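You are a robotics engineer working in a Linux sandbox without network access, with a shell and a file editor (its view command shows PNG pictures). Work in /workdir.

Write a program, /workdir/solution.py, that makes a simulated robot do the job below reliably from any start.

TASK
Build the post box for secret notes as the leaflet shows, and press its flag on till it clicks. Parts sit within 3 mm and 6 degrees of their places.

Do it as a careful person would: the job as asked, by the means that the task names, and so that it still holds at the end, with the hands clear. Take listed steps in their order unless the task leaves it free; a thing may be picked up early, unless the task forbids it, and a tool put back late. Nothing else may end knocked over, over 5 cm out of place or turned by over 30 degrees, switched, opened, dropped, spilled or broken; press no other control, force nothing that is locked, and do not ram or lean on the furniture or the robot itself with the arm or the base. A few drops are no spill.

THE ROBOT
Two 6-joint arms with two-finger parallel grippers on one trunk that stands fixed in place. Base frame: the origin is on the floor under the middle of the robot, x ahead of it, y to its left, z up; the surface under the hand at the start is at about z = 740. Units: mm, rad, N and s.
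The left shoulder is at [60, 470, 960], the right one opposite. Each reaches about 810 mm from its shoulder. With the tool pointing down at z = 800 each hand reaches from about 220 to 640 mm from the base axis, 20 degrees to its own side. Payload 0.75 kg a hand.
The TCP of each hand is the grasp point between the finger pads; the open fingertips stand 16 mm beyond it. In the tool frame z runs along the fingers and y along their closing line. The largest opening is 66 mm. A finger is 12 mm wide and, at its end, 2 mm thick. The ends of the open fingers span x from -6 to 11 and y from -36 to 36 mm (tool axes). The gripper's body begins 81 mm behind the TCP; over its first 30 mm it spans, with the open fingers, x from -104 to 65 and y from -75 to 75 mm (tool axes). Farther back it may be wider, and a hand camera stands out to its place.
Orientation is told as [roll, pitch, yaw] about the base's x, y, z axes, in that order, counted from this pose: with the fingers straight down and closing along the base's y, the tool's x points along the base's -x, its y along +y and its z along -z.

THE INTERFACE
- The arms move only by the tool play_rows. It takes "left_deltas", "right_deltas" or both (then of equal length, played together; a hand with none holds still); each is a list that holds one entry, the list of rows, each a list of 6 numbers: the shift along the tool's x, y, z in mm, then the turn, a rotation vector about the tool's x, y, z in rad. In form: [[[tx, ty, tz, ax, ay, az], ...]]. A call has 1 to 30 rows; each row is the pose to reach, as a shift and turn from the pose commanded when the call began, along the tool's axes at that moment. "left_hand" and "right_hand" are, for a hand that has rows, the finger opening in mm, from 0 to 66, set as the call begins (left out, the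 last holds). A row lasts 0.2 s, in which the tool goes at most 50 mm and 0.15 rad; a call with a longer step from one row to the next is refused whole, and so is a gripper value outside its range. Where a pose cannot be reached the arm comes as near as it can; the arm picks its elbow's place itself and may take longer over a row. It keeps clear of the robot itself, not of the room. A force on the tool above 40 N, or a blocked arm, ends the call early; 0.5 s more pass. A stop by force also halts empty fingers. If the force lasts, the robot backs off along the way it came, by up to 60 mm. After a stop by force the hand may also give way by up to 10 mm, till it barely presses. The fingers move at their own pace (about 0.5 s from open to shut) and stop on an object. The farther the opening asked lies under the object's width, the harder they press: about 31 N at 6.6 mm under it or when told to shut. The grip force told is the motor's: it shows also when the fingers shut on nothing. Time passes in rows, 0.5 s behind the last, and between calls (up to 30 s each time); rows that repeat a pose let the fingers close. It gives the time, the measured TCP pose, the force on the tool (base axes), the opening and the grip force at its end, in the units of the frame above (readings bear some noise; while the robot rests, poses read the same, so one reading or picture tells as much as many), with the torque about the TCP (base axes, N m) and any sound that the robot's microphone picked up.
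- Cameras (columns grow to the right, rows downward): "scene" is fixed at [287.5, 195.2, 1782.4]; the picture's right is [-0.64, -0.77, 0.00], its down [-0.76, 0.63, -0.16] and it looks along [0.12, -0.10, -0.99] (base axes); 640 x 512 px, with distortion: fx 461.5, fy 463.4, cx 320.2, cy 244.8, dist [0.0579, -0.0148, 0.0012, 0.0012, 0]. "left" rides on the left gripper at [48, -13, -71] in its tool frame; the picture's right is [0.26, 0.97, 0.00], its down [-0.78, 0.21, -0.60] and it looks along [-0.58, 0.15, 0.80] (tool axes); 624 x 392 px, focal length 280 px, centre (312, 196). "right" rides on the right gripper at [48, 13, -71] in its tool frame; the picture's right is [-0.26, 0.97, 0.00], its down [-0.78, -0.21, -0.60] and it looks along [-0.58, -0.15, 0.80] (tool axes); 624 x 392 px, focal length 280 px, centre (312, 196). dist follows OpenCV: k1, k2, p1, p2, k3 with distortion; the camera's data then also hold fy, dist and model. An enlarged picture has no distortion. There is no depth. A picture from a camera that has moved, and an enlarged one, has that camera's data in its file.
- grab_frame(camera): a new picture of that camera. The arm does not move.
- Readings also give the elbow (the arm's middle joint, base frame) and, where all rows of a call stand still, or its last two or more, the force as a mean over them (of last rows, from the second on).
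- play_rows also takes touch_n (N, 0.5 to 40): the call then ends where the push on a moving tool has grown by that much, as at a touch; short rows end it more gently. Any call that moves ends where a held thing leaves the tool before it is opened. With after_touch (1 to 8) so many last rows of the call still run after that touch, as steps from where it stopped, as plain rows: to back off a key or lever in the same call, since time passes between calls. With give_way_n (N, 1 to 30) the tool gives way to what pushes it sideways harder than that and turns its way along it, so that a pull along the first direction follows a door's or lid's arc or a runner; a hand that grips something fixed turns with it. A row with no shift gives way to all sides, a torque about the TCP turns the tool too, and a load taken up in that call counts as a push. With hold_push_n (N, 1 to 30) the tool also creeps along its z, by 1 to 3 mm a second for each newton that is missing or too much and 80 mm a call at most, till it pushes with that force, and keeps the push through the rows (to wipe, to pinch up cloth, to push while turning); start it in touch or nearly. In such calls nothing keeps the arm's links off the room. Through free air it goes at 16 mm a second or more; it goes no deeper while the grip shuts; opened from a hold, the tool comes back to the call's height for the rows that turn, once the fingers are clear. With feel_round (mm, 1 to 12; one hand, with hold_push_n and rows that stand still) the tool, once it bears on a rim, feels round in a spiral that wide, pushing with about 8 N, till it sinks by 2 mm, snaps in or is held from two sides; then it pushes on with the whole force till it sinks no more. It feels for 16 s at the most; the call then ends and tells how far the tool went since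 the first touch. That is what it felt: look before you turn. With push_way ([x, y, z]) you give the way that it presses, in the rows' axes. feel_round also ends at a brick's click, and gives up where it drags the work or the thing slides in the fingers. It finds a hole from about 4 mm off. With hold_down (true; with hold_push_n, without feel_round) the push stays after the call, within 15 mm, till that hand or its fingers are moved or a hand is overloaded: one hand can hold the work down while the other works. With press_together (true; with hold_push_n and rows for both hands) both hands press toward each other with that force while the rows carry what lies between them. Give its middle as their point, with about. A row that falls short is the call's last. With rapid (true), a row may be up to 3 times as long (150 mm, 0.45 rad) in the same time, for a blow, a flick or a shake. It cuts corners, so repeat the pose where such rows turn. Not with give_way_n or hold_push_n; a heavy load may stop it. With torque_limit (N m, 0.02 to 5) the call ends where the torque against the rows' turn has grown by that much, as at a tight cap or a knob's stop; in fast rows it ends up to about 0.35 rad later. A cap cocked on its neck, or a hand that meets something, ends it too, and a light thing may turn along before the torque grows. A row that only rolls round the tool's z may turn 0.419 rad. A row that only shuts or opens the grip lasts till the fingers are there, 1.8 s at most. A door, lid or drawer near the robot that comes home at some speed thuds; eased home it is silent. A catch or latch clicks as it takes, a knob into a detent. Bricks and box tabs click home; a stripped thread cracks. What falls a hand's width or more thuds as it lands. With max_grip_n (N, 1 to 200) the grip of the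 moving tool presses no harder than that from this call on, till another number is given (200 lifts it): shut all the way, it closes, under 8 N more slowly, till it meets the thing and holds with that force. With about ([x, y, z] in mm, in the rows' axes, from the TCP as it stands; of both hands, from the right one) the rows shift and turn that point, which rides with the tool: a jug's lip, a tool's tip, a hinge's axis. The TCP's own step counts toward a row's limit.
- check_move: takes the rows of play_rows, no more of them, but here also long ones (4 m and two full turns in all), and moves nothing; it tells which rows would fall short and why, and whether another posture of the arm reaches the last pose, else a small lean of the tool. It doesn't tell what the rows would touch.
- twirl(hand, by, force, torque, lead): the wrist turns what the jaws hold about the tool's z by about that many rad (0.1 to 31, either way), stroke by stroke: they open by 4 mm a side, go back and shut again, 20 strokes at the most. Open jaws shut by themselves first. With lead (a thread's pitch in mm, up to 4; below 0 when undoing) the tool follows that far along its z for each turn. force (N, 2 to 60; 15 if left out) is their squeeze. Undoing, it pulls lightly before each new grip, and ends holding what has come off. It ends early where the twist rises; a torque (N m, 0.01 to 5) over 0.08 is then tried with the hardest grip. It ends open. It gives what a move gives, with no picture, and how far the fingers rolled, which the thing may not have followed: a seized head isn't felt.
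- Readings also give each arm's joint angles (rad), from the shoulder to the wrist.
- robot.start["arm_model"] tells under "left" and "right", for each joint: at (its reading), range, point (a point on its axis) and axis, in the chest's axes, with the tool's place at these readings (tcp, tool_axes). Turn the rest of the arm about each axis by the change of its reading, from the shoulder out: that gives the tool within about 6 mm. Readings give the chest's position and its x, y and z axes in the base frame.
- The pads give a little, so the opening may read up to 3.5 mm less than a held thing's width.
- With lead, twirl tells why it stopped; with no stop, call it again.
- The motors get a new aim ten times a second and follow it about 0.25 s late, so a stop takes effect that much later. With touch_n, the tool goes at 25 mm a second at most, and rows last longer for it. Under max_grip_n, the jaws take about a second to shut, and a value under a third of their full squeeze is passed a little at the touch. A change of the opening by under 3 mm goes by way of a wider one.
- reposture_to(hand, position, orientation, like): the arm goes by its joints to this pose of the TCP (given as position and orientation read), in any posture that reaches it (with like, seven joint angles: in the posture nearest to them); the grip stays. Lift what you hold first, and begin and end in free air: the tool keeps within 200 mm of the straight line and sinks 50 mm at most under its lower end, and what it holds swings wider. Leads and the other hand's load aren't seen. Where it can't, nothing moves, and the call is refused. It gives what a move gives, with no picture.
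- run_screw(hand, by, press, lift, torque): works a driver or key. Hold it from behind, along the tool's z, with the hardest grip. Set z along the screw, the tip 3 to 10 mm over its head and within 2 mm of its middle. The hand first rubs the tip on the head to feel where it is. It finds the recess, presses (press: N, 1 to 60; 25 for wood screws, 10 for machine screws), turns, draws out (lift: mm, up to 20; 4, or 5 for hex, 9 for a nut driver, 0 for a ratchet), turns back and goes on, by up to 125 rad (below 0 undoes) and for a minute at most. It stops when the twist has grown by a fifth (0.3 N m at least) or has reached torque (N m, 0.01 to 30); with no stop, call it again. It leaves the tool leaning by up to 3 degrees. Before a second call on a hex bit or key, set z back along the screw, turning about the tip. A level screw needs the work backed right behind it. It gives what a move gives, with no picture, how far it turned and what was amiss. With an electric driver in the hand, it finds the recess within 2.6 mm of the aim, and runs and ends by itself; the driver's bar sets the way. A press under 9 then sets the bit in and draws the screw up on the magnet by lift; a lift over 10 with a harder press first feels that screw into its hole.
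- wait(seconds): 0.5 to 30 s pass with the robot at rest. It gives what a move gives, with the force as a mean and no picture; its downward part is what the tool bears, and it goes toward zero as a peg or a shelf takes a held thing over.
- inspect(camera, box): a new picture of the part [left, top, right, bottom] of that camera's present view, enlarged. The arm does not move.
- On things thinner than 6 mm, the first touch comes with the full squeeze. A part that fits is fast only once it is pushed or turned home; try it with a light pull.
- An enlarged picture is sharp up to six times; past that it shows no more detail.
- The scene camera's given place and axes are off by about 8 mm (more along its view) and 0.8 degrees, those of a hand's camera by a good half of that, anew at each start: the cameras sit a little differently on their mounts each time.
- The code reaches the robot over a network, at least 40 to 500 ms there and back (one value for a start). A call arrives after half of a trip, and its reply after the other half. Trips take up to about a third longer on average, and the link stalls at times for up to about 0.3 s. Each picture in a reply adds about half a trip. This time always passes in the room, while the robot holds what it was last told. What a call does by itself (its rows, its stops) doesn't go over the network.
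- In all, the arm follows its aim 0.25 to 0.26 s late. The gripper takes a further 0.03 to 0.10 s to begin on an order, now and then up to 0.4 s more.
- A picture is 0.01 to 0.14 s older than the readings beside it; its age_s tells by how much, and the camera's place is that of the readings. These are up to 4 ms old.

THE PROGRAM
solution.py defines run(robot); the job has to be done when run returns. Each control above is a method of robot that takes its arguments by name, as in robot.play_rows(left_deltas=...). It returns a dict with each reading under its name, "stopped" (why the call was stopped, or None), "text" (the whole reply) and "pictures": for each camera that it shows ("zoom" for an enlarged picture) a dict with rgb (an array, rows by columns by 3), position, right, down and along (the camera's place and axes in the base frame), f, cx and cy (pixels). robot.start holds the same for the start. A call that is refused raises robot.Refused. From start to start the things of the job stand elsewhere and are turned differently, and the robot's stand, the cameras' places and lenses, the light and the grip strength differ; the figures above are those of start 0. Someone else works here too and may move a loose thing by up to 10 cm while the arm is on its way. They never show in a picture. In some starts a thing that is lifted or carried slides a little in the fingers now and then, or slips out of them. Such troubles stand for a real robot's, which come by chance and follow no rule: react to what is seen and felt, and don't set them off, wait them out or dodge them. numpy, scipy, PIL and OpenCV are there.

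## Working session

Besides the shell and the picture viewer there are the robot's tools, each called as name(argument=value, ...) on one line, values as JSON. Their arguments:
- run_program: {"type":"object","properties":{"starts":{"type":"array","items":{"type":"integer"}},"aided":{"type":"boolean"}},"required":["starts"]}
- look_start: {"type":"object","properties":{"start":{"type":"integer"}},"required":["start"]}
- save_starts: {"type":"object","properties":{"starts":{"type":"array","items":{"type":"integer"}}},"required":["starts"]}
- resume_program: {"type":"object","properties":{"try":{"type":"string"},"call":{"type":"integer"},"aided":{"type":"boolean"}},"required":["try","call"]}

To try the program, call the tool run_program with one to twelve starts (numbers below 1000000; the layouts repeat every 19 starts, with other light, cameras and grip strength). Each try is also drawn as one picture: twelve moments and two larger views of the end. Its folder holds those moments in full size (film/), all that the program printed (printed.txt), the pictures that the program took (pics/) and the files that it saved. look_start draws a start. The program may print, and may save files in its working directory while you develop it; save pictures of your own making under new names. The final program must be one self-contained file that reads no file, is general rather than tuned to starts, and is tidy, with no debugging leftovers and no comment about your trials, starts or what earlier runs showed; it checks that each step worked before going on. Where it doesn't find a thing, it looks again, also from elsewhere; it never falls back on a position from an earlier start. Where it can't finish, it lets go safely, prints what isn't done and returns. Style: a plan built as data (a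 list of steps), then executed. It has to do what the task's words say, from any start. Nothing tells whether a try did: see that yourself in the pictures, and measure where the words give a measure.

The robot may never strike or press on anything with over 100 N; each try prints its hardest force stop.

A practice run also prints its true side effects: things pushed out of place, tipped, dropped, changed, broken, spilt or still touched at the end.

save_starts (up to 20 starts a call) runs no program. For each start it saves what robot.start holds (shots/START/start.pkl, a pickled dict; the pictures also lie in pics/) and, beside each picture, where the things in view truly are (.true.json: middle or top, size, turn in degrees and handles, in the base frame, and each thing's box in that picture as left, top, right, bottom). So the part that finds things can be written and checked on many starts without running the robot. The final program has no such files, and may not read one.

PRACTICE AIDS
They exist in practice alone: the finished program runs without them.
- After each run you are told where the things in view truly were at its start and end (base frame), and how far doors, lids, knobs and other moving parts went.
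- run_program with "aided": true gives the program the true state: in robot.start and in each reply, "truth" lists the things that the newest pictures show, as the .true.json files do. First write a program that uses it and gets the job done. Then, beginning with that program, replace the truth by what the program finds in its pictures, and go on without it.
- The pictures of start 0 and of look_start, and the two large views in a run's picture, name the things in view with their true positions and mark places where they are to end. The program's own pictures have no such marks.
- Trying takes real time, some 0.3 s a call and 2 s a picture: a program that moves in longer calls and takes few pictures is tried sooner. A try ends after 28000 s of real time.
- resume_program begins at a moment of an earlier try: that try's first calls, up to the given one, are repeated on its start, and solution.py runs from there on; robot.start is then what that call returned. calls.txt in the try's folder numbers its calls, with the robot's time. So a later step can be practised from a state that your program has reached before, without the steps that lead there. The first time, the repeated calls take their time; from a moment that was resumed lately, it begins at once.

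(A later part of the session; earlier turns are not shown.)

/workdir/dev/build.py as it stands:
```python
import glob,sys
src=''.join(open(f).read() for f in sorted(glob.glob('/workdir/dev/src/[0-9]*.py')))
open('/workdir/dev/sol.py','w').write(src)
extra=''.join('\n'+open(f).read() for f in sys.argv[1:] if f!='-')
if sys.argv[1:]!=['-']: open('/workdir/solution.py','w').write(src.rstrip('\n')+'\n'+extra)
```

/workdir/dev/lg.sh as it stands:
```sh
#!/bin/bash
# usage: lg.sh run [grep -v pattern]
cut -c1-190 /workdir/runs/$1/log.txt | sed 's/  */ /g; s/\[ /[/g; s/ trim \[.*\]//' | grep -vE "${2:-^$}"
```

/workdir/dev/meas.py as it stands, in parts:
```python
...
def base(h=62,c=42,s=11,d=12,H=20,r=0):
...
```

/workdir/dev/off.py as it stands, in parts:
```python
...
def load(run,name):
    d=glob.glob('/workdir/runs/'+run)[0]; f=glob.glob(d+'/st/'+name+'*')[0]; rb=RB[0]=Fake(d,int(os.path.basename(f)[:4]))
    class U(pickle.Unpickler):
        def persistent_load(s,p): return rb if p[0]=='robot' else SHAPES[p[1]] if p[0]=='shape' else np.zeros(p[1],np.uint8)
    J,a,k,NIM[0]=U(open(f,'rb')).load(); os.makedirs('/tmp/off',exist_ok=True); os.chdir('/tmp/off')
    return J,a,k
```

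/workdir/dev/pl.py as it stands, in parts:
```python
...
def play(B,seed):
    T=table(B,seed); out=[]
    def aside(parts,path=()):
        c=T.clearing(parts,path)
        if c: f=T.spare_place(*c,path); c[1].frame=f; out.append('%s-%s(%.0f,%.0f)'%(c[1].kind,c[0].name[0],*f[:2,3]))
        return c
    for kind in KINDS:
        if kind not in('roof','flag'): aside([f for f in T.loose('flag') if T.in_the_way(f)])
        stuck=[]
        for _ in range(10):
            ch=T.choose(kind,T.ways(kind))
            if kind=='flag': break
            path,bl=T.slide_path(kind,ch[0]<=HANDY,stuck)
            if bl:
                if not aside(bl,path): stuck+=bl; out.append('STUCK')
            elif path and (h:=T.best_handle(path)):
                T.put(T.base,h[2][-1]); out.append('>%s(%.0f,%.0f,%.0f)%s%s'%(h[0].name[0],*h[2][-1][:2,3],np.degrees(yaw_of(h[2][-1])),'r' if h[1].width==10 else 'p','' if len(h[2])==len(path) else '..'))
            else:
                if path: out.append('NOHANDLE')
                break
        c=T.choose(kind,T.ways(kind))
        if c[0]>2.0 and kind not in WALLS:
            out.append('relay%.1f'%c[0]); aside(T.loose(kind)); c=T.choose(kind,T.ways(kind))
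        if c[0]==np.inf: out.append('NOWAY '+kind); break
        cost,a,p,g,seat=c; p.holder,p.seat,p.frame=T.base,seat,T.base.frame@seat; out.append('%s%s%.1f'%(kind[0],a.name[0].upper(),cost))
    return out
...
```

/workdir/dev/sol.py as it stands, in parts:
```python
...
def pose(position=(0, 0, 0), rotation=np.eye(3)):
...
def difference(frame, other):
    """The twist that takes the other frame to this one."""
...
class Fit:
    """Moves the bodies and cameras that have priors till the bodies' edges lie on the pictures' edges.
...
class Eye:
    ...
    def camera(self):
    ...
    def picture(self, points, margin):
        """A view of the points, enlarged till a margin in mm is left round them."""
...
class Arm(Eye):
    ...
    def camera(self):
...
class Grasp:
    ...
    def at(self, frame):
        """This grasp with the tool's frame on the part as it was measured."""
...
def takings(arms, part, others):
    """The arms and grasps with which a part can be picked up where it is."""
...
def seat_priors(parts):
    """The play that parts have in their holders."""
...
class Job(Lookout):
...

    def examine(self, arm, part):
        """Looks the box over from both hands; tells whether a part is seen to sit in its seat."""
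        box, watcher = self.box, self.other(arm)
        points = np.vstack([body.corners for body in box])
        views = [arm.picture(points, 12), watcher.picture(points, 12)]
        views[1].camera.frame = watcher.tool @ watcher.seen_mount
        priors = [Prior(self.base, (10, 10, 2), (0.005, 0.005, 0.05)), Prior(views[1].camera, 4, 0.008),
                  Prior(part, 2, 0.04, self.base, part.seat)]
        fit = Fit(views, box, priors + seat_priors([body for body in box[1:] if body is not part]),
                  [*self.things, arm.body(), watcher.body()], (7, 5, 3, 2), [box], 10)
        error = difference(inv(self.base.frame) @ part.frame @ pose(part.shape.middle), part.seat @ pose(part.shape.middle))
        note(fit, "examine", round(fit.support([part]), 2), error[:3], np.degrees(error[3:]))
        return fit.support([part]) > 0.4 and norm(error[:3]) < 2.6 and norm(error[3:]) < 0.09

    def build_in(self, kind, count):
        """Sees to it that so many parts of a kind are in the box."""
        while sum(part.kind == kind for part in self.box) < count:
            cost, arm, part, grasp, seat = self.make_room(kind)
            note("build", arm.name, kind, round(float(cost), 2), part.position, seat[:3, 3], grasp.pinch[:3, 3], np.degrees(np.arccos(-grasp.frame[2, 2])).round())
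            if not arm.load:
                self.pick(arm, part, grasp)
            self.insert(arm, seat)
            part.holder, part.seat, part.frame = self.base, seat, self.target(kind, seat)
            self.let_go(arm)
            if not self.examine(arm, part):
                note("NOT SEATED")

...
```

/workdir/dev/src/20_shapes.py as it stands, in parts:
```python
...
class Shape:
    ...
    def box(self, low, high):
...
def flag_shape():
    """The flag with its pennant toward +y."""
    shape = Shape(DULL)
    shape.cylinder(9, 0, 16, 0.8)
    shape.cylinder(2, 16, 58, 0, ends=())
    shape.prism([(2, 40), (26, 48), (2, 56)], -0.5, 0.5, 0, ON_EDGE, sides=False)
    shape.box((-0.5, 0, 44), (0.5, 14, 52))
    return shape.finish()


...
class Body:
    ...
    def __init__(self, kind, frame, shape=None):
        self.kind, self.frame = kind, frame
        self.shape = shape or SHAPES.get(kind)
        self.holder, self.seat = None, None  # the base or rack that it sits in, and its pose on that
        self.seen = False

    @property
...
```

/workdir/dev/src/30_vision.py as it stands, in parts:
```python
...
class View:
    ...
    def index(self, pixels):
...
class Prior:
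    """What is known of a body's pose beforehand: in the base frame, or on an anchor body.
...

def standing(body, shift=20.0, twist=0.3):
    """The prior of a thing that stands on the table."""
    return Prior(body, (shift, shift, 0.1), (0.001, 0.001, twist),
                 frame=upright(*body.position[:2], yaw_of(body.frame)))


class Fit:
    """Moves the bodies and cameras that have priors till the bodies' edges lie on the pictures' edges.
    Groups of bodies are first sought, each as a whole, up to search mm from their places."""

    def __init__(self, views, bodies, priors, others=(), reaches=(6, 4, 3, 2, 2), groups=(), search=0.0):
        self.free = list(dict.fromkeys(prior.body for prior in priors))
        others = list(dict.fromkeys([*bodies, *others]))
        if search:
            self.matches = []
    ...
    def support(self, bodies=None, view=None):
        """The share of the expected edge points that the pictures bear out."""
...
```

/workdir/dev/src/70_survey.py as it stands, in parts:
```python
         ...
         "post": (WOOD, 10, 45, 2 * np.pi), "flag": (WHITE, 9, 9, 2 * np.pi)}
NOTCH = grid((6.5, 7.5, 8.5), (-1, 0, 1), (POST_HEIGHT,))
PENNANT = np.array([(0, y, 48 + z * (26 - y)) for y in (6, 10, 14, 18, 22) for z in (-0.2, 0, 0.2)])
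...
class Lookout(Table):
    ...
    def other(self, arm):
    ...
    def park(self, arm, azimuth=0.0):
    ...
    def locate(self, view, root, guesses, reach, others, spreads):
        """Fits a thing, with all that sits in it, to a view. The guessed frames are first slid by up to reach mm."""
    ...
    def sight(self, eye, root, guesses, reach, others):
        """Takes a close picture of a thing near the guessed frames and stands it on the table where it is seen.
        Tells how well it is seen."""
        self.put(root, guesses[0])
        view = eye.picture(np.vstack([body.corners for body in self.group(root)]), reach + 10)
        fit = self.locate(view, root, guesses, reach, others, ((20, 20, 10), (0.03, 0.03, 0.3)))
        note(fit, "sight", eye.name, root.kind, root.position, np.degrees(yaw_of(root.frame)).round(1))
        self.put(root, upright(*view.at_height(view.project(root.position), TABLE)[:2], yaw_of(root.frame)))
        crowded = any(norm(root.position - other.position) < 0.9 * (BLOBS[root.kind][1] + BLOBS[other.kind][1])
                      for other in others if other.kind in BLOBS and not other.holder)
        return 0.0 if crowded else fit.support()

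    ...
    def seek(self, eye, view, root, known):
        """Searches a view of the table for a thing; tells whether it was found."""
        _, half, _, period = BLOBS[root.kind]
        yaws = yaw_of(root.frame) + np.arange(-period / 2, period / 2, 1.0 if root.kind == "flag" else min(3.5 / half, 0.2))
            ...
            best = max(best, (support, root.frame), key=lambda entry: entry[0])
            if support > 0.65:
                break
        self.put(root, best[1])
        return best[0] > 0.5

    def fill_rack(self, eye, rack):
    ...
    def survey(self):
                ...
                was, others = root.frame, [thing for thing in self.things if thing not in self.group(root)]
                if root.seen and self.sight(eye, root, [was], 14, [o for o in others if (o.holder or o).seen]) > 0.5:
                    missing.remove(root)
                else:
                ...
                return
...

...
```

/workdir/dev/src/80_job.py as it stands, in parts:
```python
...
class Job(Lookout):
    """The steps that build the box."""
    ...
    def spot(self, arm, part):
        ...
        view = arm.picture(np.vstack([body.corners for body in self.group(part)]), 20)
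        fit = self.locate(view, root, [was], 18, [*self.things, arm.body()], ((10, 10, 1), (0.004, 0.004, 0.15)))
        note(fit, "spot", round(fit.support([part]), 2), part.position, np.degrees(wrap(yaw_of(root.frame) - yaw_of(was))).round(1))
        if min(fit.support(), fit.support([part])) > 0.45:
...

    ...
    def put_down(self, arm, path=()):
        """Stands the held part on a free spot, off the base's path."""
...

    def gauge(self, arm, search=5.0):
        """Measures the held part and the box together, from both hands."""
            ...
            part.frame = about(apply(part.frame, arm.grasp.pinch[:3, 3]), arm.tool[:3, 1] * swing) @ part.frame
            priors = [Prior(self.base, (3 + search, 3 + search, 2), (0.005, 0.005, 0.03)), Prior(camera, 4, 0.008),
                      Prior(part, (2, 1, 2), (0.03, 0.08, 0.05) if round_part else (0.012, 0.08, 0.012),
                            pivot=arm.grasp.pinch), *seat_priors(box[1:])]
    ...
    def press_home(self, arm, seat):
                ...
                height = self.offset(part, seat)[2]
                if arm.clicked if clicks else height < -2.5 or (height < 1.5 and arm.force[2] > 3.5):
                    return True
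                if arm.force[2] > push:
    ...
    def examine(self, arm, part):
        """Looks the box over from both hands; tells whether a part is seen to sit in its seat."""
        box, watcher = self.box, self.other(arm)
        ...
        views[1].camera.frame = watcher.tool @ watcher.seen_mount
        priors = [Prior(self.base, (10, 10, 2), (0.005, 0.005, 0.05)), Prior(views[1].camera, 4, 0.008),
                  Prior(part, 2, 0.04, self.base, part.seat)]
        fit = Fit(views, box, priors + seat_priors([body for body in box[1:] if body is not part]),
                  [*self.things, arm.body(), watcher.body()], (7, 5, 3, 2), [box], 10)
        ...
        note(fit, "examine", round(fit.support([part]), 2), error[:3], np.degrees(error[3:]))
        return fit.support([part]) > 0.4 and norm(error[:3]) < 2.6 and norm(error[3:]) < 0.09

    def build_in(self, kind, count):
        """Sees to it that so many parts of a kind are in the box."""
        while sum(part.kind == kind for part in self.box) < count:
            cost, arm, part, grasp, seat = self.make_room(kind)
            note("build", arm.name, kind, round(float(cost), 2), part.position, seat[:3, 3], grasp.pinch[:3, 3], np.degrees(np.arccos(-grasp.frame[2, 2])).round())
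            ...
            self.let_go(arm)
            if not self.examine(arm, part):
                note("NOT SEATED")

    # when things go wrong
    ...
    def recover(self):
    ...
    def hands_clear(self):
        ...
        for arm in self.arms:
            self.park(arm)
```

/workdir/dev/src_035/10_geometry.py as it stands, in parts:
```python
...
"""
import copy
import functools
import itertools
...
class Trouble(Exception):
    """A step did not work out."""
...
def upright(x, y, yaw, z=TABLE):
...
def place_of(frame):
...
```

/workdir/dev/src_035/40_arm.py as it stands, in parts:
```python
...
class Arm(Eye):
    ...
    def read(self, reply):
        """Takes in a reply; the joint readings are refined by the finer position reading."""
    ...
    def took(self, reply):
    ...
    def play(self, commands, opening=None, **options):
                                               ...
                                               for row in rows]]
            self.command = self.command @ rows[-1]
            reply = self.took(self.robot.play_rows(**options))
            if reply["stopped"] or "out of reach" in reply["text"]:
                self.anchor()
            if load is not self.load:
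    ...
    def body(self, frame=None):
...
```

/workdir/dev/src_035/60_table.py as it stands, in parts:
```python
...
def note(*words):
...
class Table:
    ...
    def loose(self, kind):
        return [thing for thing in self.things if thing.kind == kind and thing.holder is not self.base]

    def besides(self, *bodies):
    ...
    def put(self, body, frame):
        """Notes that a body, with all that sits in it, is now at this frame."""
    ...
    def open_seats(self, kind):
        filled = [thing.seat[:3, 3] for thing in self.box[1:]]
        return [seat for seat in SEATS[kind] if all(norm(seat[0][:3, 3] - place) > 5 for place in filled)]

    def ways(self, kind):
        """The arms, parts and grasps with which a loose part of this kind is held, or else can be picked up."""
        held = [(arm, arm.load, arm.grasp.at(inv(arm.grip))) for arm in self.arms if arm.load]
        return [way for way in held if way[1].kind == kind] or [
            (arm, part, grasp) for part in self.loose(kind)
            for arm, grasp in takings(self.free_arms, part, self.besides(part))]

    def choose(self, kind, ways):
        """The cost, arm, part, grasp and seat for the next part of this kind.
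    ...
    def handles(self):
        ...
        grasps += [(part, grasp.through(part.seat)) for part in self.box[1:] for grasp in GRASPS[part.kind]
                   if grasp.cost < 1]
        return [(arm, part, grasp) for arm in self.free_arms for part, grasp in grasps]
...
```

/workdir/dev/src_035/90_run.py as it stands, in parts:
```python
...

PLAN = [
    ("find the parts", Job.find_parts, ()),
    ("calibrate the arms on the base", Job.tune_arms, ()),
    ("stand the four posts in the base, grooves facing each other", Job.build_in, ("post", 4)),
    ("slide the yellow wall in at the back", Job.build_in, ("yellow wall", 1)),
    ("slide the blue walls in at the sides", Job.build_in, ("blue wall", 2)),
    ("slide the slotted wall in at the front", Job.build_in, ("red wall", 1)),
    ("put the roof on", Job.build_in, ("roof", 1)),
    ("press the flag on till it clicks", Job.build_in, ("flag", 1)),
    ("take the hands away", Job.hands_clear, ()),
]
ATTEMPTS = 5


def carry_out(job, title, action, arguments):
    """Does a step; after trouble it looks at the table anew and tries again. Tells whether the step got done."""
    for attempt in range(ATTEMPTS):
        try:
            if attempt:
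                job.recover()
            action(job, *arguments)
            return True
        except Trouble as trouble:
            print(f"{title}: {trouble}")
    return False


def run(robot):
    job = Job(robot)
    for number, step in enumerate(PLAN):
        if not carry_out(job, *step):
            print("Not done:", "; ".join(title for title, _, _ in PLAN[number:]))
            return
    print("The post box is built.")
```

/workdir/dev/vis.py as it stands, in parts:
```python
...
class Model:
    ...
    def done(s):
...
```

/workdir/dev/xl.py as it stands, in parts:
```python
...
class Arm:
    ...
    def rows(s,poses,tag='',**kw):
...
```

View /workdir/dev/a.png

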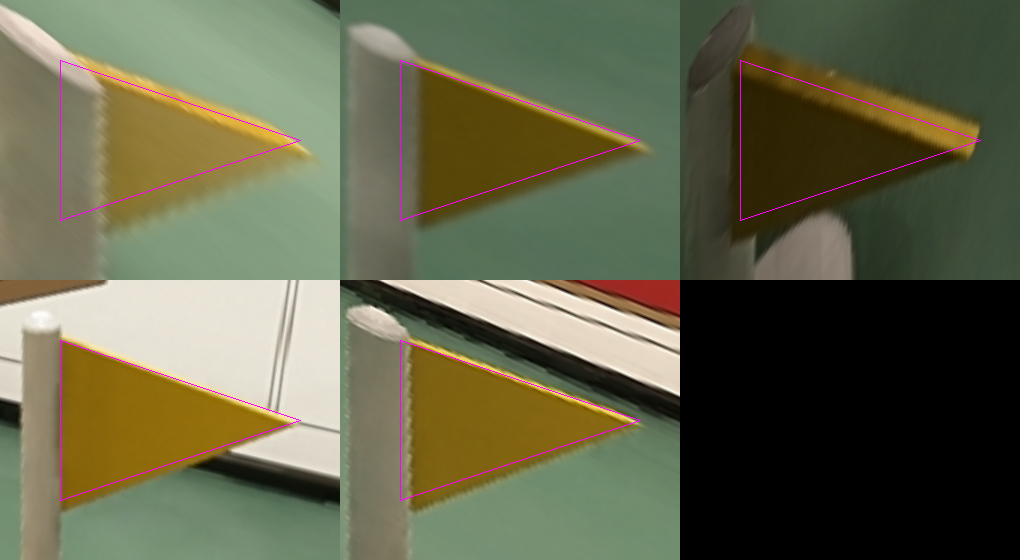

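```bash
cd /workdir; sed -i 's/shape.prism(\[(2, 40), (26, 48), (2, 56)\], -0.5, 0.5, 0, ON_EDGE, sides=False)/shape.prism([(2, 38.9), (26, 47.6), (2, 56.3)], -0.4, 0.4, 0, ON_EDGE, sides=False)/' dev/src/20_shapes.py; python dev/build.py -; python /tmp/t3.py; for r in 035_start97 035_start99 035_start104 035_start109 035_start95; do echo $r; dev/lg.sh $r "sink|down" | grep -E "examine" | cut -d' ' -f5-; done; dev/lg.sh 035_start109 | sed -n '/ 11[0-9] .*build/,/examine/p' | tail -48
```

```text
104 true -121.0 fit -121.1 view elev 45.0
109 true -143.0 fit -142.9 view elev 35.0
95 true -39.0 fit -39.3 view elev 63.0
97 true -36.0 fit -37.1 view elev 28.0
99 true -62.0 fit -63.0 view elev 35.0
035_start97
examine 0.91 0.89 [0. -0.09 0.35] [-0.08 -0.16 -0.58]
examine 0.90 0.9 [0.3 0.2 0.29] [-0.15 -0.08 0.09]
examine 0.89 0.91 [-0.29 -0.09 0.28] [-0.34 0.24 0.36]
examine 0.91 0.88 [-0.01 -0.05 0.31] [0.32 0.2 -0.17]
examine 0.90 0.87 [-0.13 0.07 0.1 ] [0.13 0.12 -0.19]
examine 0.90 0.84 [-0.5 -0.42 0.1 ] [-0.08 -0.77 -0. ]
examine 0.89 0.82 [0.1 0.33 -0.19] [-0.19 0.16 -0.13]
examine 0.88 0.85 [-0.07 -0.06 -1.02] [0.47 -0.17 -0.09]
examine 0.88 0.85 [1.45 -0.99 0.57] [-0.44 -0.71 -1.14]
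examine 0.86 0.82 [-0.16 -0.36 0.39] [0.02 -0.21 -1.7 ]
035_start99
examine 0.88 0.83 [-0.51 -0.25 0.04] [-0.02 0.22 -0.57]
examine 0.92 0.9 [0.13 0.18 0.25] [-0.1 0.08 0.54]
examine 0.90 0.9 [0.15 0.07 0.23] [-0.06 -0.25 0.05]
examine 0.87 0.83 [0.06 0.46 0.22] [0.01 0.01 0.18]
examine 0.90 0.86 [-0.4 -0.07 -0.41] [0.12 -0.01 -0.12]
examine 0.91 0.88 [-0.34 0.53 0.43] [-0.1 0.77 -0.17]
examine 0.90 0.82 [0.3 -0.35 0.06] [0.01 1.04 0.16]
examine 0.90 0.87 [0.32 -0.05 0.1 ] [0.52 0.14 0.01]
examine 0.82 0.81 [-0.12 0.31 -0.3 ] [0.22 0.2 0.05]
examine 0.80 0.73 [-0.45 -0.15 0.2 ] [0.24 -0.65 -1.61]
035_start104
examine 0.88 0.92 [0.23 -0.08 0.19] [0.19 -0.44 -0.24]
examine 0.89 0.9 [0.12 0.1 0.08] [-0.06 -0.14 0.19]
examine 0.92 0.87 [0.18 0.31 0.08] [-0.04 0.16 0.22]
examine 0.92 0.91 [0.08 0.13 -0.03] [0.07 0.01 0.63]
examine 0.91 0.84 [-0.18 -0.12 -0.17] [0.18 0.05 0.26]
examine 0.90 0.76 [0.02 0.19 0.42] [-0.01 0.3 0. ]
examine 0.89 0.84 [0.1 -0.56 0.02] [-0.04 0.46 0.06]
examine 0.89 0.8 [-0.26 0.25 0.12] [-0.37 0.2 -0.08]
examine 0.83 0.79 [-0.11 0.58 0.02] [0.02 0.01 0.01]
examine 0.85 0.82 [-0.01 1.32 0.44] [0.05 -0.1 0.61]
035_start109
examine 0.92 0.84 [-0.26 0.08 0.39] [0.06 -0.07 0.49]
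examine 0.45 0.46 [-0.41 -1.67 5.42] [-1.57 0.73 -3.1 ]
examine 0.91 0.83 [-0.12 -0.04 0.16] [0.1 0.06 -0.05]
examine 0.89 0.73 [0.25 -0.26 0.96] [0.5 -0.18 -0.52]
examine 0.91 0.78 [-1.05 0.27 -0.21] [-0.14 1.16 0.23]
examine 0.88 0.86 [0.53 -0.25 0.48] [-0.01 -0.43 0.19]
examine 0.89 0.86 [-0.11 0.27 0.43] [-0.11 -0.41 -0.04]
examine 0.86 0.58 [0.23 -0.13 -0.85] [0.21 -0.02 -0.21]
examine 0.82 0.81 [0.24 -0.02 -0.25] [-0.35 0.74 -0.26]
examine 0.82 0.72 [-0.38 0.04 0.52] [0.49 0.38 0.94]
035_start95
examine 0.94 0.92 [0.12 0.15 0.24] [-0.06 -0.02 -0. ]
examine 0.88 0.87 [-0.64 0.92 0.24] [1.14 0.83 0.58]
examine 0.91 0.89 [-0.09 -0.46 0.29] [0.1 0.08 -0.14]
examine 0.87 0.84 [-0.5 1. 0.24] [1.36 0.72 0.44]
examine 0.91 0.83 [-0.46 0.07 0.1 ] [-0.11 -0.07 -0.02]
examine 0.92 0.85 [0.57 -0.25 0.16] [0.08 -0.47 0.15]
examine 0.92 0.85 [-0.17 -0.38 0.05] [-0.02 -0.21 0.26]
examine 0.85 0.68 [0.39 -0.04 -0.24] [0.06 -0.01 -0.04]
examine 0.73 0.68 [-1.75 0.17 0.27] [-0.17 4.79 -0.59]
examine 0.56 0.5 [-2.37 -0.67 0.65] [-0.07 0.4 2.23]
 148 312 r ready [7.05 0.63 25.64 -0.12 0.84 -0.07] F [0.7 -0.1 1.1] w 19.2
 149 318 r sink [5.22 0.33 18.67 -0.17 1.25 0.22] F [-0.9 0.3 0.6] w 19.2
 150 319 r sink [2.49 0.82 16.57 -0.13 1.93 0.18] F [-0.7 -1.5 0.8] w 19.2
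 151 320 r sink [3.05 1.59 14.1 0.07 1.73 0.19] F [-3.1 -3.4 1.3] w 19.2
 152 322 r sink [-0.77 0.09 14.28 -0.21 2.59 0.04] F [-0.7 -2.1 0.5] w 19.2
 153 325 r sink [-0.44 0.19 10.16 -0.19 2.45 -0.02] F [-0.1 0.5 0.6] w 19.2
 155 325 v033 gauge part [0.53, 0.72] box [0.85, 0.94] (0, 5.0) base [375.48 -53.34 740.13] 0.66
 155 325 r tried [-0.43 0.03 12.4 -0.06 3.16 -0. ] F [-0.1 0.5 0.6] w 19.2 13.0
 159 336 r sink [0.12 0.75 24.77 0.08 -0.1 -0.21] F [0.6 1. 1.2] w 19.2
 160 338 r sink [0.32 0.73 23.16 0.12 -0.08 -0.01] F [-0.9 -0.6 0.3] w 19.2
 162 338 v034 gauge part [0.45, 0.74] box [0.84, 0.93] (0, 5.0) base [373.93 -55.39 740.46] 1.48
 162 338 r ready [-1.49 -0.42 21.3 0.15 -0.25 -1.36] F [-0.9 -0.6 0.3] w 19.2
 163 340 r sink [-1.64 0.25 20.21 0.23 -0.08 -0.63] F [-0.1 -0.3 1.1] w 19.2
 164 342 r sink [0.04 0.37 17.2 0.29 -0.34 -0.05] F [0.1 -0.6 1.5] w 19.2
 165 344 r sink [0.13 0.5 15.36 0.36 -0.39 -0.08] F [-0.8 -0.8 1.5] w 19.2
 166 346 r sink [-0.1 0.2 13.12 0.27 -0.41 -0.14] F [0. -1. 2.] w 19.2
 167 349 r sink [-0.14 0.26 10.5 0.27 -0.49 -0.22] F [-1. -1.4 2.3] w 19.2
 169 349 v035 gauge part [0.45, 0.68] box [0.88, 0.93] (0, 30) base [373.8 -55.09 740.28] 1.36
 169 349 r tried [-0.42 0.16 11.8 0.36 -0.41 -0.18] F [-1. -1.4 2.3] w 19.2 11.9
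 170 355 r sink [-0.6 -0.1 7.31 0.36 -0.34 -0.12] F [-1.2 -1.7 3.6] w 19.2
 171 357 r sink [-1. -1.35 4.81 -0.24 -0.3 0.43] F [-0.6 -2.4 4. ] w 19.2
 172 359 r sink [-0.63 -1.18 1.74 -0.19 -0.3 -0.11] F [-3.1 -3.5 4.4] w 19.2
 173 361 r sink [-0.78 -1.43 1.61 -0.22 -0.26 -0.11] F [-1.8 -3.7 9.8] w 19.2
 175 361 v036 gauge part [0.55, 0.68] box [0.85, 0.93] (0, 5.0) base [374.96 -54.29 740.01] 2.4
 175 361 r pressed [-0.76 0.28 2.29 -0.17 0.28 -1.42] F [-1.8 -3.7 9.8] w 19.2 2.4
 177 361 v037 gauge part [0.56, 0.7] box [0.85, 0.94] (0, 5.0) base [375. -54.45 740.02] 2.46
 177 361 r pressed [-0.84 0.11 2.58 -0.23 0.46 -1.65] F [-1.8 -3.7 9.8] w 19.2 2.7
 178 366 r sink [-1.04 -0.55 2.51 -0.59 0.46 -1.23] F [-2.2 -3.5 11.4] w 19.2
 179 367 r sink [-1.46 -1.63 2.62 -0.86 0.53 -1.24] F [-3.3 -5.8 14.6] w 19.2
 180 369 r sink [-1.52 -1.84 2.59 -0.94 0.48 -1.32] F [-4.8 -7.2 16.2] w 19.2
 182 369 v038 gauge part [0.5, 0.68] box [0.85, 0.93] (0, 5.0) base [375.62 -53.79 740.1 ] 2.61
 182 369 r pressed [-0.89 0.23 2.01 0.45 0.22 -1.48] F [-4.8 -7.2 16.2] w 19.2 2.1
 183 373 r sink [-1.46 -0.74 1.85 0.25 0.27 -1.5 ] F [-5.2 -6.6 20.4] w 19.2
 184 375 r sink [-1.87 -1.58 1.77 -0.02 0.26 -1.46] F [-6. -10.3 20.9] w 19.2
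 185 377 r sink [-2.12 -2.21 1.68 -0.23 0.29 -1.41] F [-5.2 -8. 22.9] w 19.2
 187 377 v039 gauge part [0.48, 0.7] box [0.85, 0.92] (0, 5.0) base [376.79 -53.02 739.82] 2.89
 187 377 r pressed [-0.62 0.48 0.76 1.65 -0.46 -1.8 ] F [-5.2 -8. 22.9] w 19.2 1.1
 193 388 r sink [0.61 0.2 23.6 0.09 -0.01 0.23] F [1. 0.6 -1.3] w 19.2
 194 390 r sink [-0.85 -0.04 23.59 0.02 0.3 0.15] F [0.6 0.8 -0.6] w 19.2
 196 390 v040 gauge part [0.34, 0.65] box [0.31, 0.37] (0, 30) base [372.7 -49.58 752.4 ] 2.53
 196 390 r ready [-3.71 -0.82 6.99 -0.73 -0.56 0.65] F [0.6 0.8 -0.6] w 19.2
 198 390 v041 gauge part [0.24, 0.65] box [0.38, 0.47] (0, 30) base [376.38 -48.19 754.83] 4.54
 198 390 r tried [3.21 -1.05 6.85 1.13 -1.89 -1.5 ] F [0.6 0.8 -0.6] w 19.2 7.4
 199 400 r sink [1.72 0.51 4.19 1.42 -1.36 -1.1 ] F [-0.8 -1. -0.3] w 19.2
 200 402 r sink [1.05 -1.2 2.32 0.87 -0.79 -0.06] F [0.6 0.9 -0.2] w 19.2
 201 404 r sink [1.29 0.6 -1.99 1.3 -0.88 0.03] F [-1.4 -1.3 -0.5] w 19.2
 202 406 r sink [0.84 0.25 -4.78 1.24 -0.84 -0.03] F [-1.6 -1.3 0.8] w 19.2
 206 410 v042 examine 0.45 0.46 [-0.41 -1.67 5.42] [-1.57 0.73 -3.1 ]
```

```bash
cd /workdir; python - <<'E'
def sub(f,*pairs):
    f='dev/src/'+f; s=open(f).read()
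    for a,b in zip(pairs[::2],pairs[1::2]):
        assert s.count(a)==1,(f,a,s.count(a)); s=s.replace(a,b)
    open(f,'w').write(s)
sub('10_geometry.py','import copy\n','import contextlib\nimport copy\n')
sub('20_shapes.py','        self.seen = False\n','        self.seen, self.home = False, False  # home: it has been seen to sit right in the box\n')
s=open('dev/src/30_vision.py').read(); a=s.index('def standing('); b=s.index('class Fit:'); open('dev/src/30_vision.py','w').write(s[:a]+s[b:])
sub('40_arm.py','''            self.command = self.command @ rows[-1]
            reply = self.took(self.robot.play_rows(**options))
''','''            reply = self.took(self.robot.play_rows(**options))
            self.command = self.command @ rows[-1]
''')
sub('60_table.py','''        return [thing for thing in self.things if thing.kind == kind and thing.holder is not self.base]
''','''        return [thing for thing in self.things if thing.kind == kind and not thing.home]
''','for thing in self.box[1:]]\n        return [seat','for thing in self.things if thing.home]\n        return [seat',
'''        held = [(arm, arm.load, arm.grasp.at(inv(arm.grip))) for arm in self.arms if arm.load]
        return [way for way in held if way[1].kind == kind] or [
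            (arm, part, grasp) for part in self.loose(kind)
            for arm, grasp in takings(self.free_arms, part, self.besides(part))]
''','''        held = [(arm, arm.load, arm.grasp.at(inv(arm.grip))) for arm in self.arms if arm.load]
        askew = [part for part in self.loose(kind) if part.holder is self.base]
        return [way for way in held if way[1].kind == kind] or [
            (arm, part, grasp) for part in askew or self.loose(kind)
            for arm, grasp in takings(self.free_arms, part, self.besides(part))]
''','                   if grasp.cost < 1]','                   if grasp.cost < 1 and part.home]')
sub('70_survey.py','''        fit = self.locate(view, root, guesses, reach, others, ((20, 20, 10), (0.03, 0.03, 0.3)))
''','''        fit = self.locate(view, root, guesses, reach, others, ((20, 20, 10), (0.02, 0.02, 0.3)))
''','''            if support > 0.65:
                break
        self.put(root, best[1])
        return best[0] > 0.5
''','''            if support > ENOUGH[root.kind] + 0.1:
                break
        self.put(root, best[1])
        return best[0] > ENOUGH[root.kind]
''','''                if root.seen and self.sight(eye, root, [was], 14, [o for o in others if (o.holder or o).seen]) > 0.5:
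''','''                others = [other for other in others if (other.holder or other).seen]
                if root.seen and self.sight(eye, root, [was], 14, others) > ENOUGH[root.kind]:
''','NOTCH = grid','ENOUGH = {"base": 0.6, "rack": 0.45, "roof": 0.6, "post": 0.63, "flag": 0.58}  # share of its edges that must be seen\nNOTCH = grid')
sub('80_job.py','''        fit = self.locate(view, root, [was], 18, [*self.things, arm.body()], ((10, 10, 1), (0.004, 0.004, 0.15)))
''','''        spreads = (10, 10, 1), (0.004, 0.004, 0.05 if part.kind == "flag" else 0.15)
        fit = self.locate(view, root, [was], 18, [*self.things, arm.body()], spreads)
''','''            priors = [Prior(self.base, (3 + search, 3 + search, 2), (0.005, 0.005, 0.03)), Prior(camera, 4, 0.008),
''','''            priors = [self.resting(3 + search), Prior(camera, 4, 0.008),
''','''    def gauge(self, arm, search=5.0):''','''    def resting(self, shift):
        """The prior of the base: it lies on the table, about where it was."""
        return Prior(self.base, (shift, shift, 1.5), (0.008, 0.008, 0.03), frame=upright(*place_of(self.base.frame)))

    def gauge(self, arm, search=5.0):''','''        priors = [Prior(self.base, (10, 10, 2), (0.005, 0.005, 0.05)), Prior(views[1].camera, 4, 0.008),
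                  Prior(part, 2, 0.04, self.base, part.seat)]
''','''        priors = [self.resting(10), Prior(views[1].camera, 4, 0.008), Prior(part, 4, 0.06, self.base, part.seat)]
''','''        return fit.support([part]) > 0.4 and norm(error[:3]) < 2.6 and norm(error[3:]) < 0.09
''','''        if fit.support([part]) < 0.4:
            raise Trouble(f"can't make out the {part.kind} in the box")
        part.home = norm(error[:3]) < 2.4 and norm(error[3:5]) < (0.03 if part.kind == "roof" else 0.06) \\
            and abs(error[5]) < 0.08
        if not part.home:
            part.seat = inv(self.base.frame) @ part.frame
            raise Trouble(f"the {part.kind} doesn't sit right")
''','''"""Looks the box over from both hands; tells whether a part is seen to sit in its seat."""''','''"""Looks the box over from both hands and makes sure that a part sits in its seat."""''',
'''        while sum(part.kind == kind for part in self.box) < count:
''','''        while sum(part.kind == kind and part.home for part in self.box) < count:
''','''            if not self.examine(arm, part):
                note("NOT SEATED")
''','''            self.examine(arm, part)
''','''                if arm.clicked if clicks else height < -2.5 or (height < 1.5 and arm.force[2] > 3.5):
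''','''                if arm.clicked if clicks else height < -2.5 or (height < 1.5 and arm.force[2] > 3.5) \\
                        or (height < 3 and arm.force[2] > 9 and part.kind != "roof"):
''','''            self.park(arm)
''','''            self.park(arm)

    def lay_down(self):
        for arm in self.arms:
            if arm.load:
                self.put_down(arm)
''')
s=open('dev/src/90_run.py').read(); a=s.index('PLAN = [')
open('dev/src/90_run.py','w').write(s[:a]+'''PLAN = [
    ("find the parts", Job.find_parts, ()),
    ("calibrate the arms on the base", Job.tune_arms, ()),
    ("stand the first post in the base", Job.build_in, ("post", 1)),
    ("stand the second post in the base", Job.build_in, ("post", 2)),
    ("stand the third post in the base", Job.build_in, ("post", 3)),
    ("stand the fourth post in the base", Job.build_in, ("post", 4)),
    ("slide the yellow wall in at the back", Job.build_in, ("yellow wall", 1)),
    ("slide the first blue wall in at a side", Job.build_in, ("blue wall", 1)),
    ("slide the second blue wall in at the other side", Job.build_in, ("blue wall", 2)),
    ("slide the slotted wall in at the front", Job.build_in, ("red wall", 1)),
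    ("put the roof on", Job.build_in, ("roof", 1)),
    ("press the flag on till it clicks", Job.build_in, ("flag", 1)),
    ("take the hands away", Job.hands_clear, ()),
]
GIVING_UP = [Job.back_off, Job.lay_down, Job.hands_clear]
ATTEMPTS = 6


def carry_out(job, troubles, title, action, arguments):
    """Does a step; after trouble it looks at the table anew and tries again. Tells whether the step got done."""
    for attempt in range(ATTEMPTS):
        try:
            if attempt:
                job.recover()
            action(job, *arguments)
            return True
        except troubles as trouble:
            print(f"{title}: {trouble}")
    return False


def run(robot):
    job, troubles = Job(robot), (Trouble, robot.Refused)
    for number, step in enumerate(PLAN):
        if not carry_out(job, troubles, *step):
            for action in GIVING_UP:
                with contextlib.suppress(*troubles):
                    action(job)
            print("Not done:", "; ".join(title for title, _, _ in PLAN[number:]))
            return
    print("The post box is built.")
''')
E
sed -i 's/p.holder,p.seat,p.frame=T.base,seat,T.base.frame@seat;/p.holder,p.seat,p.frame,p.home=T.base,seat,T.base.frame@seat,True;/' dev/pl.py
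python dev/build.py -
cat > /tmp/t4.py <<'E'
exec(open('/workdir/dev/off.py').read())
import multiprocessing as mp,io,contextlib
def one(f):
    run,n=f.split('/')[-3],f.split('/')[-1][:4]
    J,a,k=load(run,n+'_examine'); o=io.StringIO()
    with contextlib.redirect_stdout(o):
        try: J.examine(*a)
        except Trouble as t: print(t)
    return run+' '+a[1].kind+' '+re.sub(r'\s+',' ',o.getvalue())
with mp.Pool(2) as P:
    for r in P.map(one,sorted(glob.glob('/workdir/runs/'+sys.argv[1]+'*/st/*_examine.pkl'))): print(r)
E
python /tmp/t4.py 035 | cut -c10-
```

```text
104 post  114 0 v030 examine 0.89 0.93 [ 0.27 -0.05 0.23] [ 0.16 -0.49 -0.21] 
104 post  151 0 v035 examine 0.90 0.91 [0.16 0.09 0.06] [-0.03 -0.09 0.22] 
104 post  189 0 v040 examine 0.90 0.86 [0.16 0.35 0.07] [-0.04 0.15 0.47] 
104 post  232 0 v052 examine 0.91 0.92 [ 0.09 0.13 -0.05] [0.09 0.02 0.63] 
104 yellow wall  288 0 v059 examine 0.91 0.86 [-0.21 -0.2 -0.13] [0.3 0.05 0.27] 
104 blue wall  328 0 v064 examine 0.91 0.81 [-1.49 0.19 0.45] [-0.03 0.38 -0.01] 
104 blue wall  367 0 v069 examine 0.88 0.77 [-0.72 -0.57 0.1 ] [-0.08 0.39 0.12] 
104 red wall  405 0 v074 examine 0.89 0.78 [-0.2 0.37 -0.14] [-0.56 0.23 -0.14] 
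104 roof  439 0 v079 examine 0.83 0.8 [-0.26 0.49 -0.02] [ 0.07 -0.07 -0.01] 
104 flag  474 0 v084 examine 0.85 0.8 [-0.08 1.33 0.56] [ 0.17 -0.25 1.16] 
109 post  111 0 v027 examine 0.94 0.88 [-0.21 0.09 0.36] [-0. -0.12 0.48] 
109 post  206 0 v042 examine 0.54 0.59 [-0.75 -2.01 3.93] [-0.81 0.05 0.93] the post doesn't sit right 
109 post  256 0 v049 examine 0.93 0.87 [ 0.13 -0.14 0.1 ] [ 0.1 -0.22 -0.12] 
109 post  297 0 v056 examine 0.92 0.9 [0.33 0.07 0.38] [0.45 0.11 0.88] 
109 yellow wall  347 0 v063 examine 0.90 0.69 [-0.84 4.26 -1.62] [0.21 0.34 0.17] the yellow wall doesn't sit right 
109 blue wall  385 0 v068 examine 0.89 0.86 [ 0.87 -0.23 0.45] [-0. -0.51 0.2 ] 
109 blue wall  422 0 v073 examine 0.88 0.68 [1.12 2.26 0.51] [ 3.06 -0.39 -0.09] the blue wall doesn't sit right 
109 red wall  460 0 v078 examine 0.84 0.62 [ 0.37 -0.71 -0.95] [ 0.39 -0.4 -0.23] 
109 roof  498 0 v083 examine 0.81 0.81 [ 0.08 -0.05 -0.13] [-0.31 0.66 -0.25] 
109 flag  531 0 v088 examine 0.85 0.74 [-0.91 -0.12 0.39] [ 0.05 -0.59 0.39] 
95 post  168 0 v044 examine 0.94 0.92 [0.12 0.16 0.22] [-0.06 -0.03 -0. ] 
95 post  245 0 v055 examine 0.86 0.81 [-0.44 0.72 0.21] [0.94 0.68 0.16] 
95 post  279 0 v060 examine 0.93 0.92 [-0.14 -0.41 0.3 ] [ 0.05 0.06 -0.07] 
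95 post  312 0 v065 examine 0.87 0.86 [-0.6 1.17 0.23] [1.59 0.81 0.55] 
95 yellow wall  351 0 v070 examine 0.89 0.8 [-0.49 -1.09 -0.06] [ 0.34 -0.05 -0.11] 
95 blue wall  390 0 v075 examine 0.91 0.88 [ 1.07 -0.22 0.2 ] [ 0.06 -0.6 0.14] 
95 blue wall  429 0 v080 examine 0.93 0.88 [-0.16 -0.35 0.09] [-0. 0.11 0.36] 
95 red wall  471 0 v085 examine 0.87 0.7 [ 0.41 -0.55 -0.12] [ 0.02 0.07 -0.07] 
95 roof  545 0 v096 examine 0.69 0.57 [-3.91 -0.2 2.84] [ 0.06 3.47 -0.53] the roof doesn't sit right 
95 flag  595 0 v105 examine 0.68 0.47 [-4.94 -3.42 1.03] [-0.15 -0.52 1.88] the flag doesn't sit right 
97 post  113 0 v025 examine 0.91 0.9 [-0.02 -0.09 0.38] [-0.09 -0.15 -0.52] 
97 post  182 0 v034 examine 0.89 0.91 [0.24 0.16 0.37] [-0.15 -0.04 0.12] 
97 post  214 0 v039 examine 0.90 0.93 [-0.28 -0.08 0.26] [-0.21 0.16 0.22] 
97 post  272 0 v048 examine 0.92 0.91 [-0. -0.01 0.29] [ 0.33 0.17 -0.27] 
97 yellow wall  310 0 v053 examine 0.90 0.89 [-0.14 0.32 0.06] [ 0.09 0.11 -0.21] 
97 blue wall  352 0 v058 examine 0.90 0.82 [-0.84 -0.4 0.38] [-0.06 -1.26 0.09] 
97 blue wall  391 0 v063 examine 0.89 0.83 [ 0.36 0.27 -0.69] [-0.12 0.56 -0.19] 
97 red wall  428 0 v068 examine 0.87 0.77 [-1.1 1.61 -1.07] [ 1.43 1.47 -0.3 ] 
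97 roof  461 0 v073 examine 0.89 0.86 [ 1.69 -1.27 0.73] [-0.27 -0.54 -1.04] 
97 flag  496 0 v078 examine 0.88 0.83 [ 0.22 -0.89 0.72] [-0.01 -0.15 -4.66] the flag doesn't sit right 
99 post  122 0 v036 examine 0.87 0.84 [-0.76 -0.43 0.14] [-0.35 0.61 -0.96] 
99 post  154 0 v041 examine 0.92 0.92 [-0.02 0.06 0.31] [-0.16 0.24 0.55] 
99 post  189 0 v046 examine 0.90 0.9 [0.12 0. 0.26] [-0.06 -0.24 0.2 ] 
99 post  222 0 v051 examine 0.87 0.84 [0.16 0.44 0.23] [ 0.06 -0.01 0.18] 
99 yellow wall  260 0 v056 examine 0.90 0.86 [-0.41 -0.12 -0.37] [ 0.19 -0. -0.13] 
99 blue wall  297 0 v061 examine 0.91 0.88 [-0.88 0.54 0.39] [-0.1 0.66 -0.2 ] 
99 blue wall  337 0 v067 examine 0.89 0.85 [ 0.38 -1.04 0.14] [-1.07 0.99 0.2 ] 
99 red wall  374 0 v072 examine 0.88 0.87 [ 0.35 -0.26 0.03] [ 0.52 0.02 -0.02] 
99 roof  409 0 v077 examine 0.85 0.84 [0.69 0.88 0.72] [-0.11 -0.21 0.07] 
99 flag  439 0 v082 examine 0.82 0.74 [-0.57 0.14 0.41] [ 0.13 -0.47 -2.44] 
```

```bash
cd /workdir; cat > dev/ed.py <<'E'
def sub(f,*pairs):
    import glob
    f=glob.glob('/workdir/dev/src/'+f+'*')[0]; s=open(f).read()
    for a,b in zip(pairs[::2],pairs[1::2]):
        assert s.count(a)==1,(f,a,s.count(a)); s=s.replace(a,b)
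    open(f,'w').write(s)
def cut(f,start,end,new):
    import glob
    f=glob.glob('/workdir/dev/src/'+f+'*')[0]; s=open(f).read()
    assert s.count(start)==1,(start,s.count(start)); a=s.index(start); b=s.index(end,a+len(start)) if end else len(s)
    open(f,'w').write(s[:a]+new+s[b:])
E
cd dev; python - <<'E'
from ed import *
cut('80','    def examine(','    def build_in','''    def examine(self, arm, part):
        """Looks the box over from both hands and makes sure that a part sits in its seat."""
        box, watcher = self.box, self.other(arm)
        points = np.vstack([body.corners for body in box])
        views = [arm.picture(points, 12), watcher.picture(points, 12)]
        views[1].camera.frame = watcher.tool @ watcher.seen_mount
        others = [*self.things, arm.body(), watcher.body()]
        priors = [self.resting(10), Prior(views[1].camera, 4, 0.008), *seat_priors([b for b in box[1:] if b is not part])]
        seated = Fit(views, box, priors + seat_priors([part]), others, (7, 5, 3, 2), [box], 10).support([part])
        frames = {body: body.frame for body in box}
        fit = Fit(views, box, [*priors, Prior(part, 4, 0.06, self.base, part.seat)], others, (9, 7, 5, 3, 2), [[part]], 8)
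        middle = pose(part.shape.middle)
        error = difference(inv(self.base.frame @ part.seat @ middle) @ part.frame @ middle, np.eye(4))
        note(fit, "examine", round(seated, 2), round(fit.support([part]), 2), error[:3], np.degrees(error[3:]))
        near = (np.abs(error) < (2.5, 2.5, 2.0, 0.03, 0.03, 0.08)).all() and fit.support([part]) > 0.45
        part.home = arm.clicked or near or seated > max(fit.support([part]) - 0.03, 0.6)
        if not part.home:
            part.seat = inv(self.base.frame) @ part.frame
            raise Trouble(f"the {part.kind} doesn't sit right")
        for body, frame in frames.items():
            body.frame = frame

''')
E
cd ..; python dev/build.py -;  python /tmp/t4.py 035 | cut -c10-
```

```text
104 post  114 0 v030 examine 0.89 0.89 0.93 [ 0.28 -0.05 0.23] [ 0.17 -0.49 -0.2 ] 
104 post  151 0 v035 examine 0.90 0.91 0.91 [-0.16 -0.09 0.06] [0.03 0.09 0.22] 
104 post  189 0 v040 examine 0.90 0.86 0.86 [-0.35 0.16 0.07] [-0.15 -0.04 0.47] 
104 post  232 0 v052 examine 0.91 0.92 0.92 [ 0.09 0.13 -0.05] [0.09 0.02 0.63] 
104 yellow wall  288 0 v059 examine 0.91 0.81 0.86 [ 0.22 0.2 -0.12] [-0.31 -0.05 0.27] 
104 blue wall  328 0 v064 examine 0.85 0.76 0.78 [-0.23 -0.17 0.33] [-1.26 -0.04 -0.29] 
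104 blue wall  367 0 v069 examine 0.80 0.8 0.82 [ 1. -0.18 -0.05] [-0.41 -1.19 0.18] 
104 red wall  405 0 v074 examine 0.72 0.77 0.8 [-0.11 -0.27 -0.28] [-0.26 0.28 -0.06] 
104 roof  439 0 v079 examine 0.83 0.8 0.8 [-0.26 0.49 -0.02] [ 0.07 -0.07 -0.01] 
104 flag  474 0 v084 examine 0.86 0.8 0.8 [-1.31 -0.07 0.59] [0.23 0.12 1.1 ] 
109 post  111 0 v027 examine 0.94 0.88 0.88 [0.1 0.21 0.36] [-0.13 -0. 0.49] 
109 post  206 0 v042 examine 0.88 0.66 0.83 [-0.04 -0.25 0.04] [ 0.04 -0.17 0.46] 
109 post  256 0 v049 examine 0.93 0.86 0.87 [0.14 0.14 0.1 ] [ 0.22 0.1 -0.12] 
109 post  297 0 v056 examine 0.92 0.88 0.9 [-0.07 0.33 0.37] [-0.11 0.44 0.88] 
109 yellow wall  347 0 v063 examine 0.76 0.81 0.85 [-0.18 -0.26 0.02] [-0.03 -0.29 0.35] 
109 blue wall  385 0 v068 examine 0.88 0.87 0.86 [-0.24 -0.75 0.49] [-0.53 0.04 0.22] 
109 blue wall  422 0 v073 examine 0.67 0.87 0.85 [0.34 4. 0.19] [-1.9 -0.39 -0.23] 
109 red wall  460 0 v078 examine 0.84 0.58 0.62 [ 0.36 -0.41 -0.95] [ 0.41 -0.39 -0.25] 
109 roof  498 0 v083 examine 0.81 0.81 0.81 [-0.08 0.05 -0.13] [ 0.31 -0.66 -0.25] 
109 flag  531 0 v088 examine 0.86 0.76 0.77 [ 0.16 -0.89 0.49] [0.51 0.1 0.32] 
95 post  168 0 v044 examine 0.94 0.92 0.92 [-0.16 0.12 0.22] [ 0.02 -0.06 -0.01] 
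95 post  245 0 v055 examine 0.86 0.78 0.81 [0.73 0.44 0.21] [ 0.69 -0.95 0.16] 
95 post  279 0 v060 examine 0.93 0.91 0.92 [-0.14 -0.41 0.3 ] [ 0.06 0.06 -0.08] 
95 post  312 0 v065 examine 0.87 0.83 0.87 [ 0.61 -1.2 0.25] [-1.65 -0.83 0.55] 
95 yellow wall  351 0 v070 examine 0.89 0.81 0.81 [ 0.46 -0.27 0.07] [0.42 0.06 0. ] 
95 blue wall  390 0 v075 examine 0.91 0.85 0.87 [-0.22 -1.24 0.19] [-0.47 -0.05 0.13] 
95 blue wall  429 0 v080 examine 0.82 0.88 0.87 [-0.15 -0.08 -1.46] [ 1.73 -0.2 0.29] 
95 red wall  471 0 v085 examine 0.68 0.69 0.69 [0.28 0.7 0.87] [-1.06 0.2 0.07] 
95 roof  545 0 v096 examine 0.81 0.56 0.83 [5.19 0.69 4.4 ] [-0.04 -4.96 -0.4 ] the roof doesn't sit right 
95 flag  595 0 v105 examine 0.61 0.42 0.65 [ 1.3 -2.86 4.45] [-3.05 -0.82 1.6 ] 
97 post  113 0 v025 examine 0.91 0.9 0.9 [0.02 0.09 0.38] [ 0.09 0.15 -0.52] 
97 post  182 0 v034 examine 0.89 0.91 0.91 [0.24 0.16 0.37] [-0.15 -0.04 0.12] 
97 post  214 0 v039 examine 0.90 0.92 0.93 [0.28 0.08 0.26] [ 0.21 -0.16 0.22] 
97 post  272 0 v048 examine 0.92 0.91 0.91 [-0. -0.01 0.29] [ 0.33 0.17 -0.27] 
97 yellow wall  310 0 v053 examine 0.90 0.88 0.88 [ 0.14 -0.17 0.07] [-0.11 -0.12 -0.19] 
97 blue wall  352 0 v058 examine 0.90 0.85 0.82 [-0.39 0.85 0.34] [-1.29 0.06 0.11] 
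97 blue wall  391 0 v063 examine 0.89 0.8 0.82 [ 0.3 -0.37 -0.68] [ 0.58 0.08 -0.2 ] 
97 red wall  428 0 v068 examine 0.61 0.79 0.75 [ -1.25 -1.26 -10.3 ] [ 2.76 -0.63 -0.32] 
97 roof  461 0 v073 examine 0.89 0.85 0.86 [1.33 1.72 0.76] [ 0.52 -0.23 -1.02] 
97 flag  496 0 v078 examine 0.88 0.83 0.83 [0.92 0.21 0.75] [ 0.15 -0.05 -4.98] 
99 post  122 0 v036 examine 0.87 0.8 0.84 [0.84 0.49 0.15] [ 0.44 -0.7 -1. ] 
99 post  154 0 v041 examine 0.91 0.9 0.91 [-0.02 0.05 0.3 ] [-0.13 0.22 0.61] 
99 post  189 0 v046 examine 0.90 0.89 0.9 [-0.01 -0.11 0.26] [-0.23 0.05 0.19] 
99 post  222 0 v051 examine 0.87 0.86 0.85 [-0.44 0.16 0.23] [0.01 0.06 0.18] 
99 yellow wall  260 0 v056 examine 0.91 0.87 0.87 [ 0.4 0.08 -0.43] [-0.13 0.02 -0.15] 
99 blue wall  297 0 v061 examine 0.91 0.89 0.88 [-0.54 -0.93 0.39] [-0.7 -0.1 -0.21] 
99 blue wall  337 0 v067 examine 0.89 0.85 0.85 [1.04 0.33 0.13] [-1. -1.06 0.21] 
99 red wall  374 0 v072 examine 0.69 0.87 0.85 [ 0.19 -0.97 0.53] [ 0.23 -0.22 0.13] 
99 roof  409 0 v077 examine 0.84 0.84 0.84 [0.67 0.87 0.7 ] [-0.11 -0.2 0.07] 
99 flag  439 0 v082 examine 0.82 0.74 0.74 [-0.14 -0.59 0.4 ] [ 0.49 0.12 -2.44] 
```

```bash
cd /workdir/dev; python - <<'E'
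from ed import *
sub('80','''        priors = [self.resting(10), Prior(views[1].camera, 4, 0.008), *seat_priors([b for b in box[1:] if b is not part])]
''','''        rest = [body for body in box if body is not part]
        priors = [self.resting(10), Prior(views[1].camera, 4, 0.008), *seat_priors(rest[1:])]
''','''        fit = Fit(views, box, [*priors, Prior(part, 4, 0.06, self.base, part.seat)], others, (9, 7, 5, 3, 2), [[part]], 8)
''','''        priors.append(Prior(part, 4, 0.06, self.base, part.seat))
        fit = Fit(views, box, priors, others, (9, 7, 5, 3, 2), [rest, [part]], 8)
''')
E
cd ..; python dev/build.py dev/dbg.py dev/dv.py;  python /tmp/t4.py 035 | cut -c10- | grep -E "sit|wall|roof" | awk '{print}' | cut -c1-110 | grep -E "sit|109|97"
```

```text
109 yellow wall  347 0 v063 examine 0.91 0.81 0.85 [-0.22 -1.13 -0.39] [ 0.7 -0.19 0.13] 
109 blue wall  385 0 v068 examine 0.89 0.87 0.86 [-0.23 -0.93 0.44] [-0.45 0.01 0.2 ] 
109 blue wall  422 0 v073 examine 0.88 0.87 0.7 [ 3.16 -0.3 0.6 ] [-0.39 -4.45 -0.06] 
109 red wall  460 0 v078 examine 0.84 0.58 0.62 [ 0.22 -0.24 -0.97] [ 0.39 -0.19 -0.29] 
109 roof  498 0 v083 examine 0.81 0.81 0.81 [-0.08 0.05 -0.14] [ 0.31 -0.66 -0.25] 
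95 roof  545 0 v096 examine 0.85 0.56 0.82 [5.27 0.38 4.18] [ 0.06 -4.64 -0.41] the roof doesn't sit right 
97 yellow wall  310 0 v053 examine 0.90 0.88 0.88 [ 0.14 -0.16 0.07] [-0.12 -0.12 -0.19] 
97 blue wall  352 0 v058 examine 0.90 0.85 0.82 [-0.39 0.84 0.34] [-1.28 0.06 0.11] 
97 blue wall  391 0 v063 examine 0.89 0.8 0.82 [ 0.28 -0.37 -0.7 ] [ 0.57 0.08 -0.19] 
97 red wall  428 0 v068 examine 0.88 0.79 0.85 [ 0.08 0.23 -0.99] [ 0.79 -0.33 -0.16] 
97 roof  461 0 v073 examine 0.89 0.85 0.86 [1.33 1.73 0.76] [ 0.51 -0.23 -1.02] 
99 blue wall  297 0 v061 examine 0.91 0.89 0.88 [-0.54 -0.87 0.4 ] [-0.65 -0.1 -0.2 ] 
99 blue wall  337 0 v067 examine 0.89 0.85 0.81 [0.32 0.29 0.13] [-0.97 0.03 0.22] 
```

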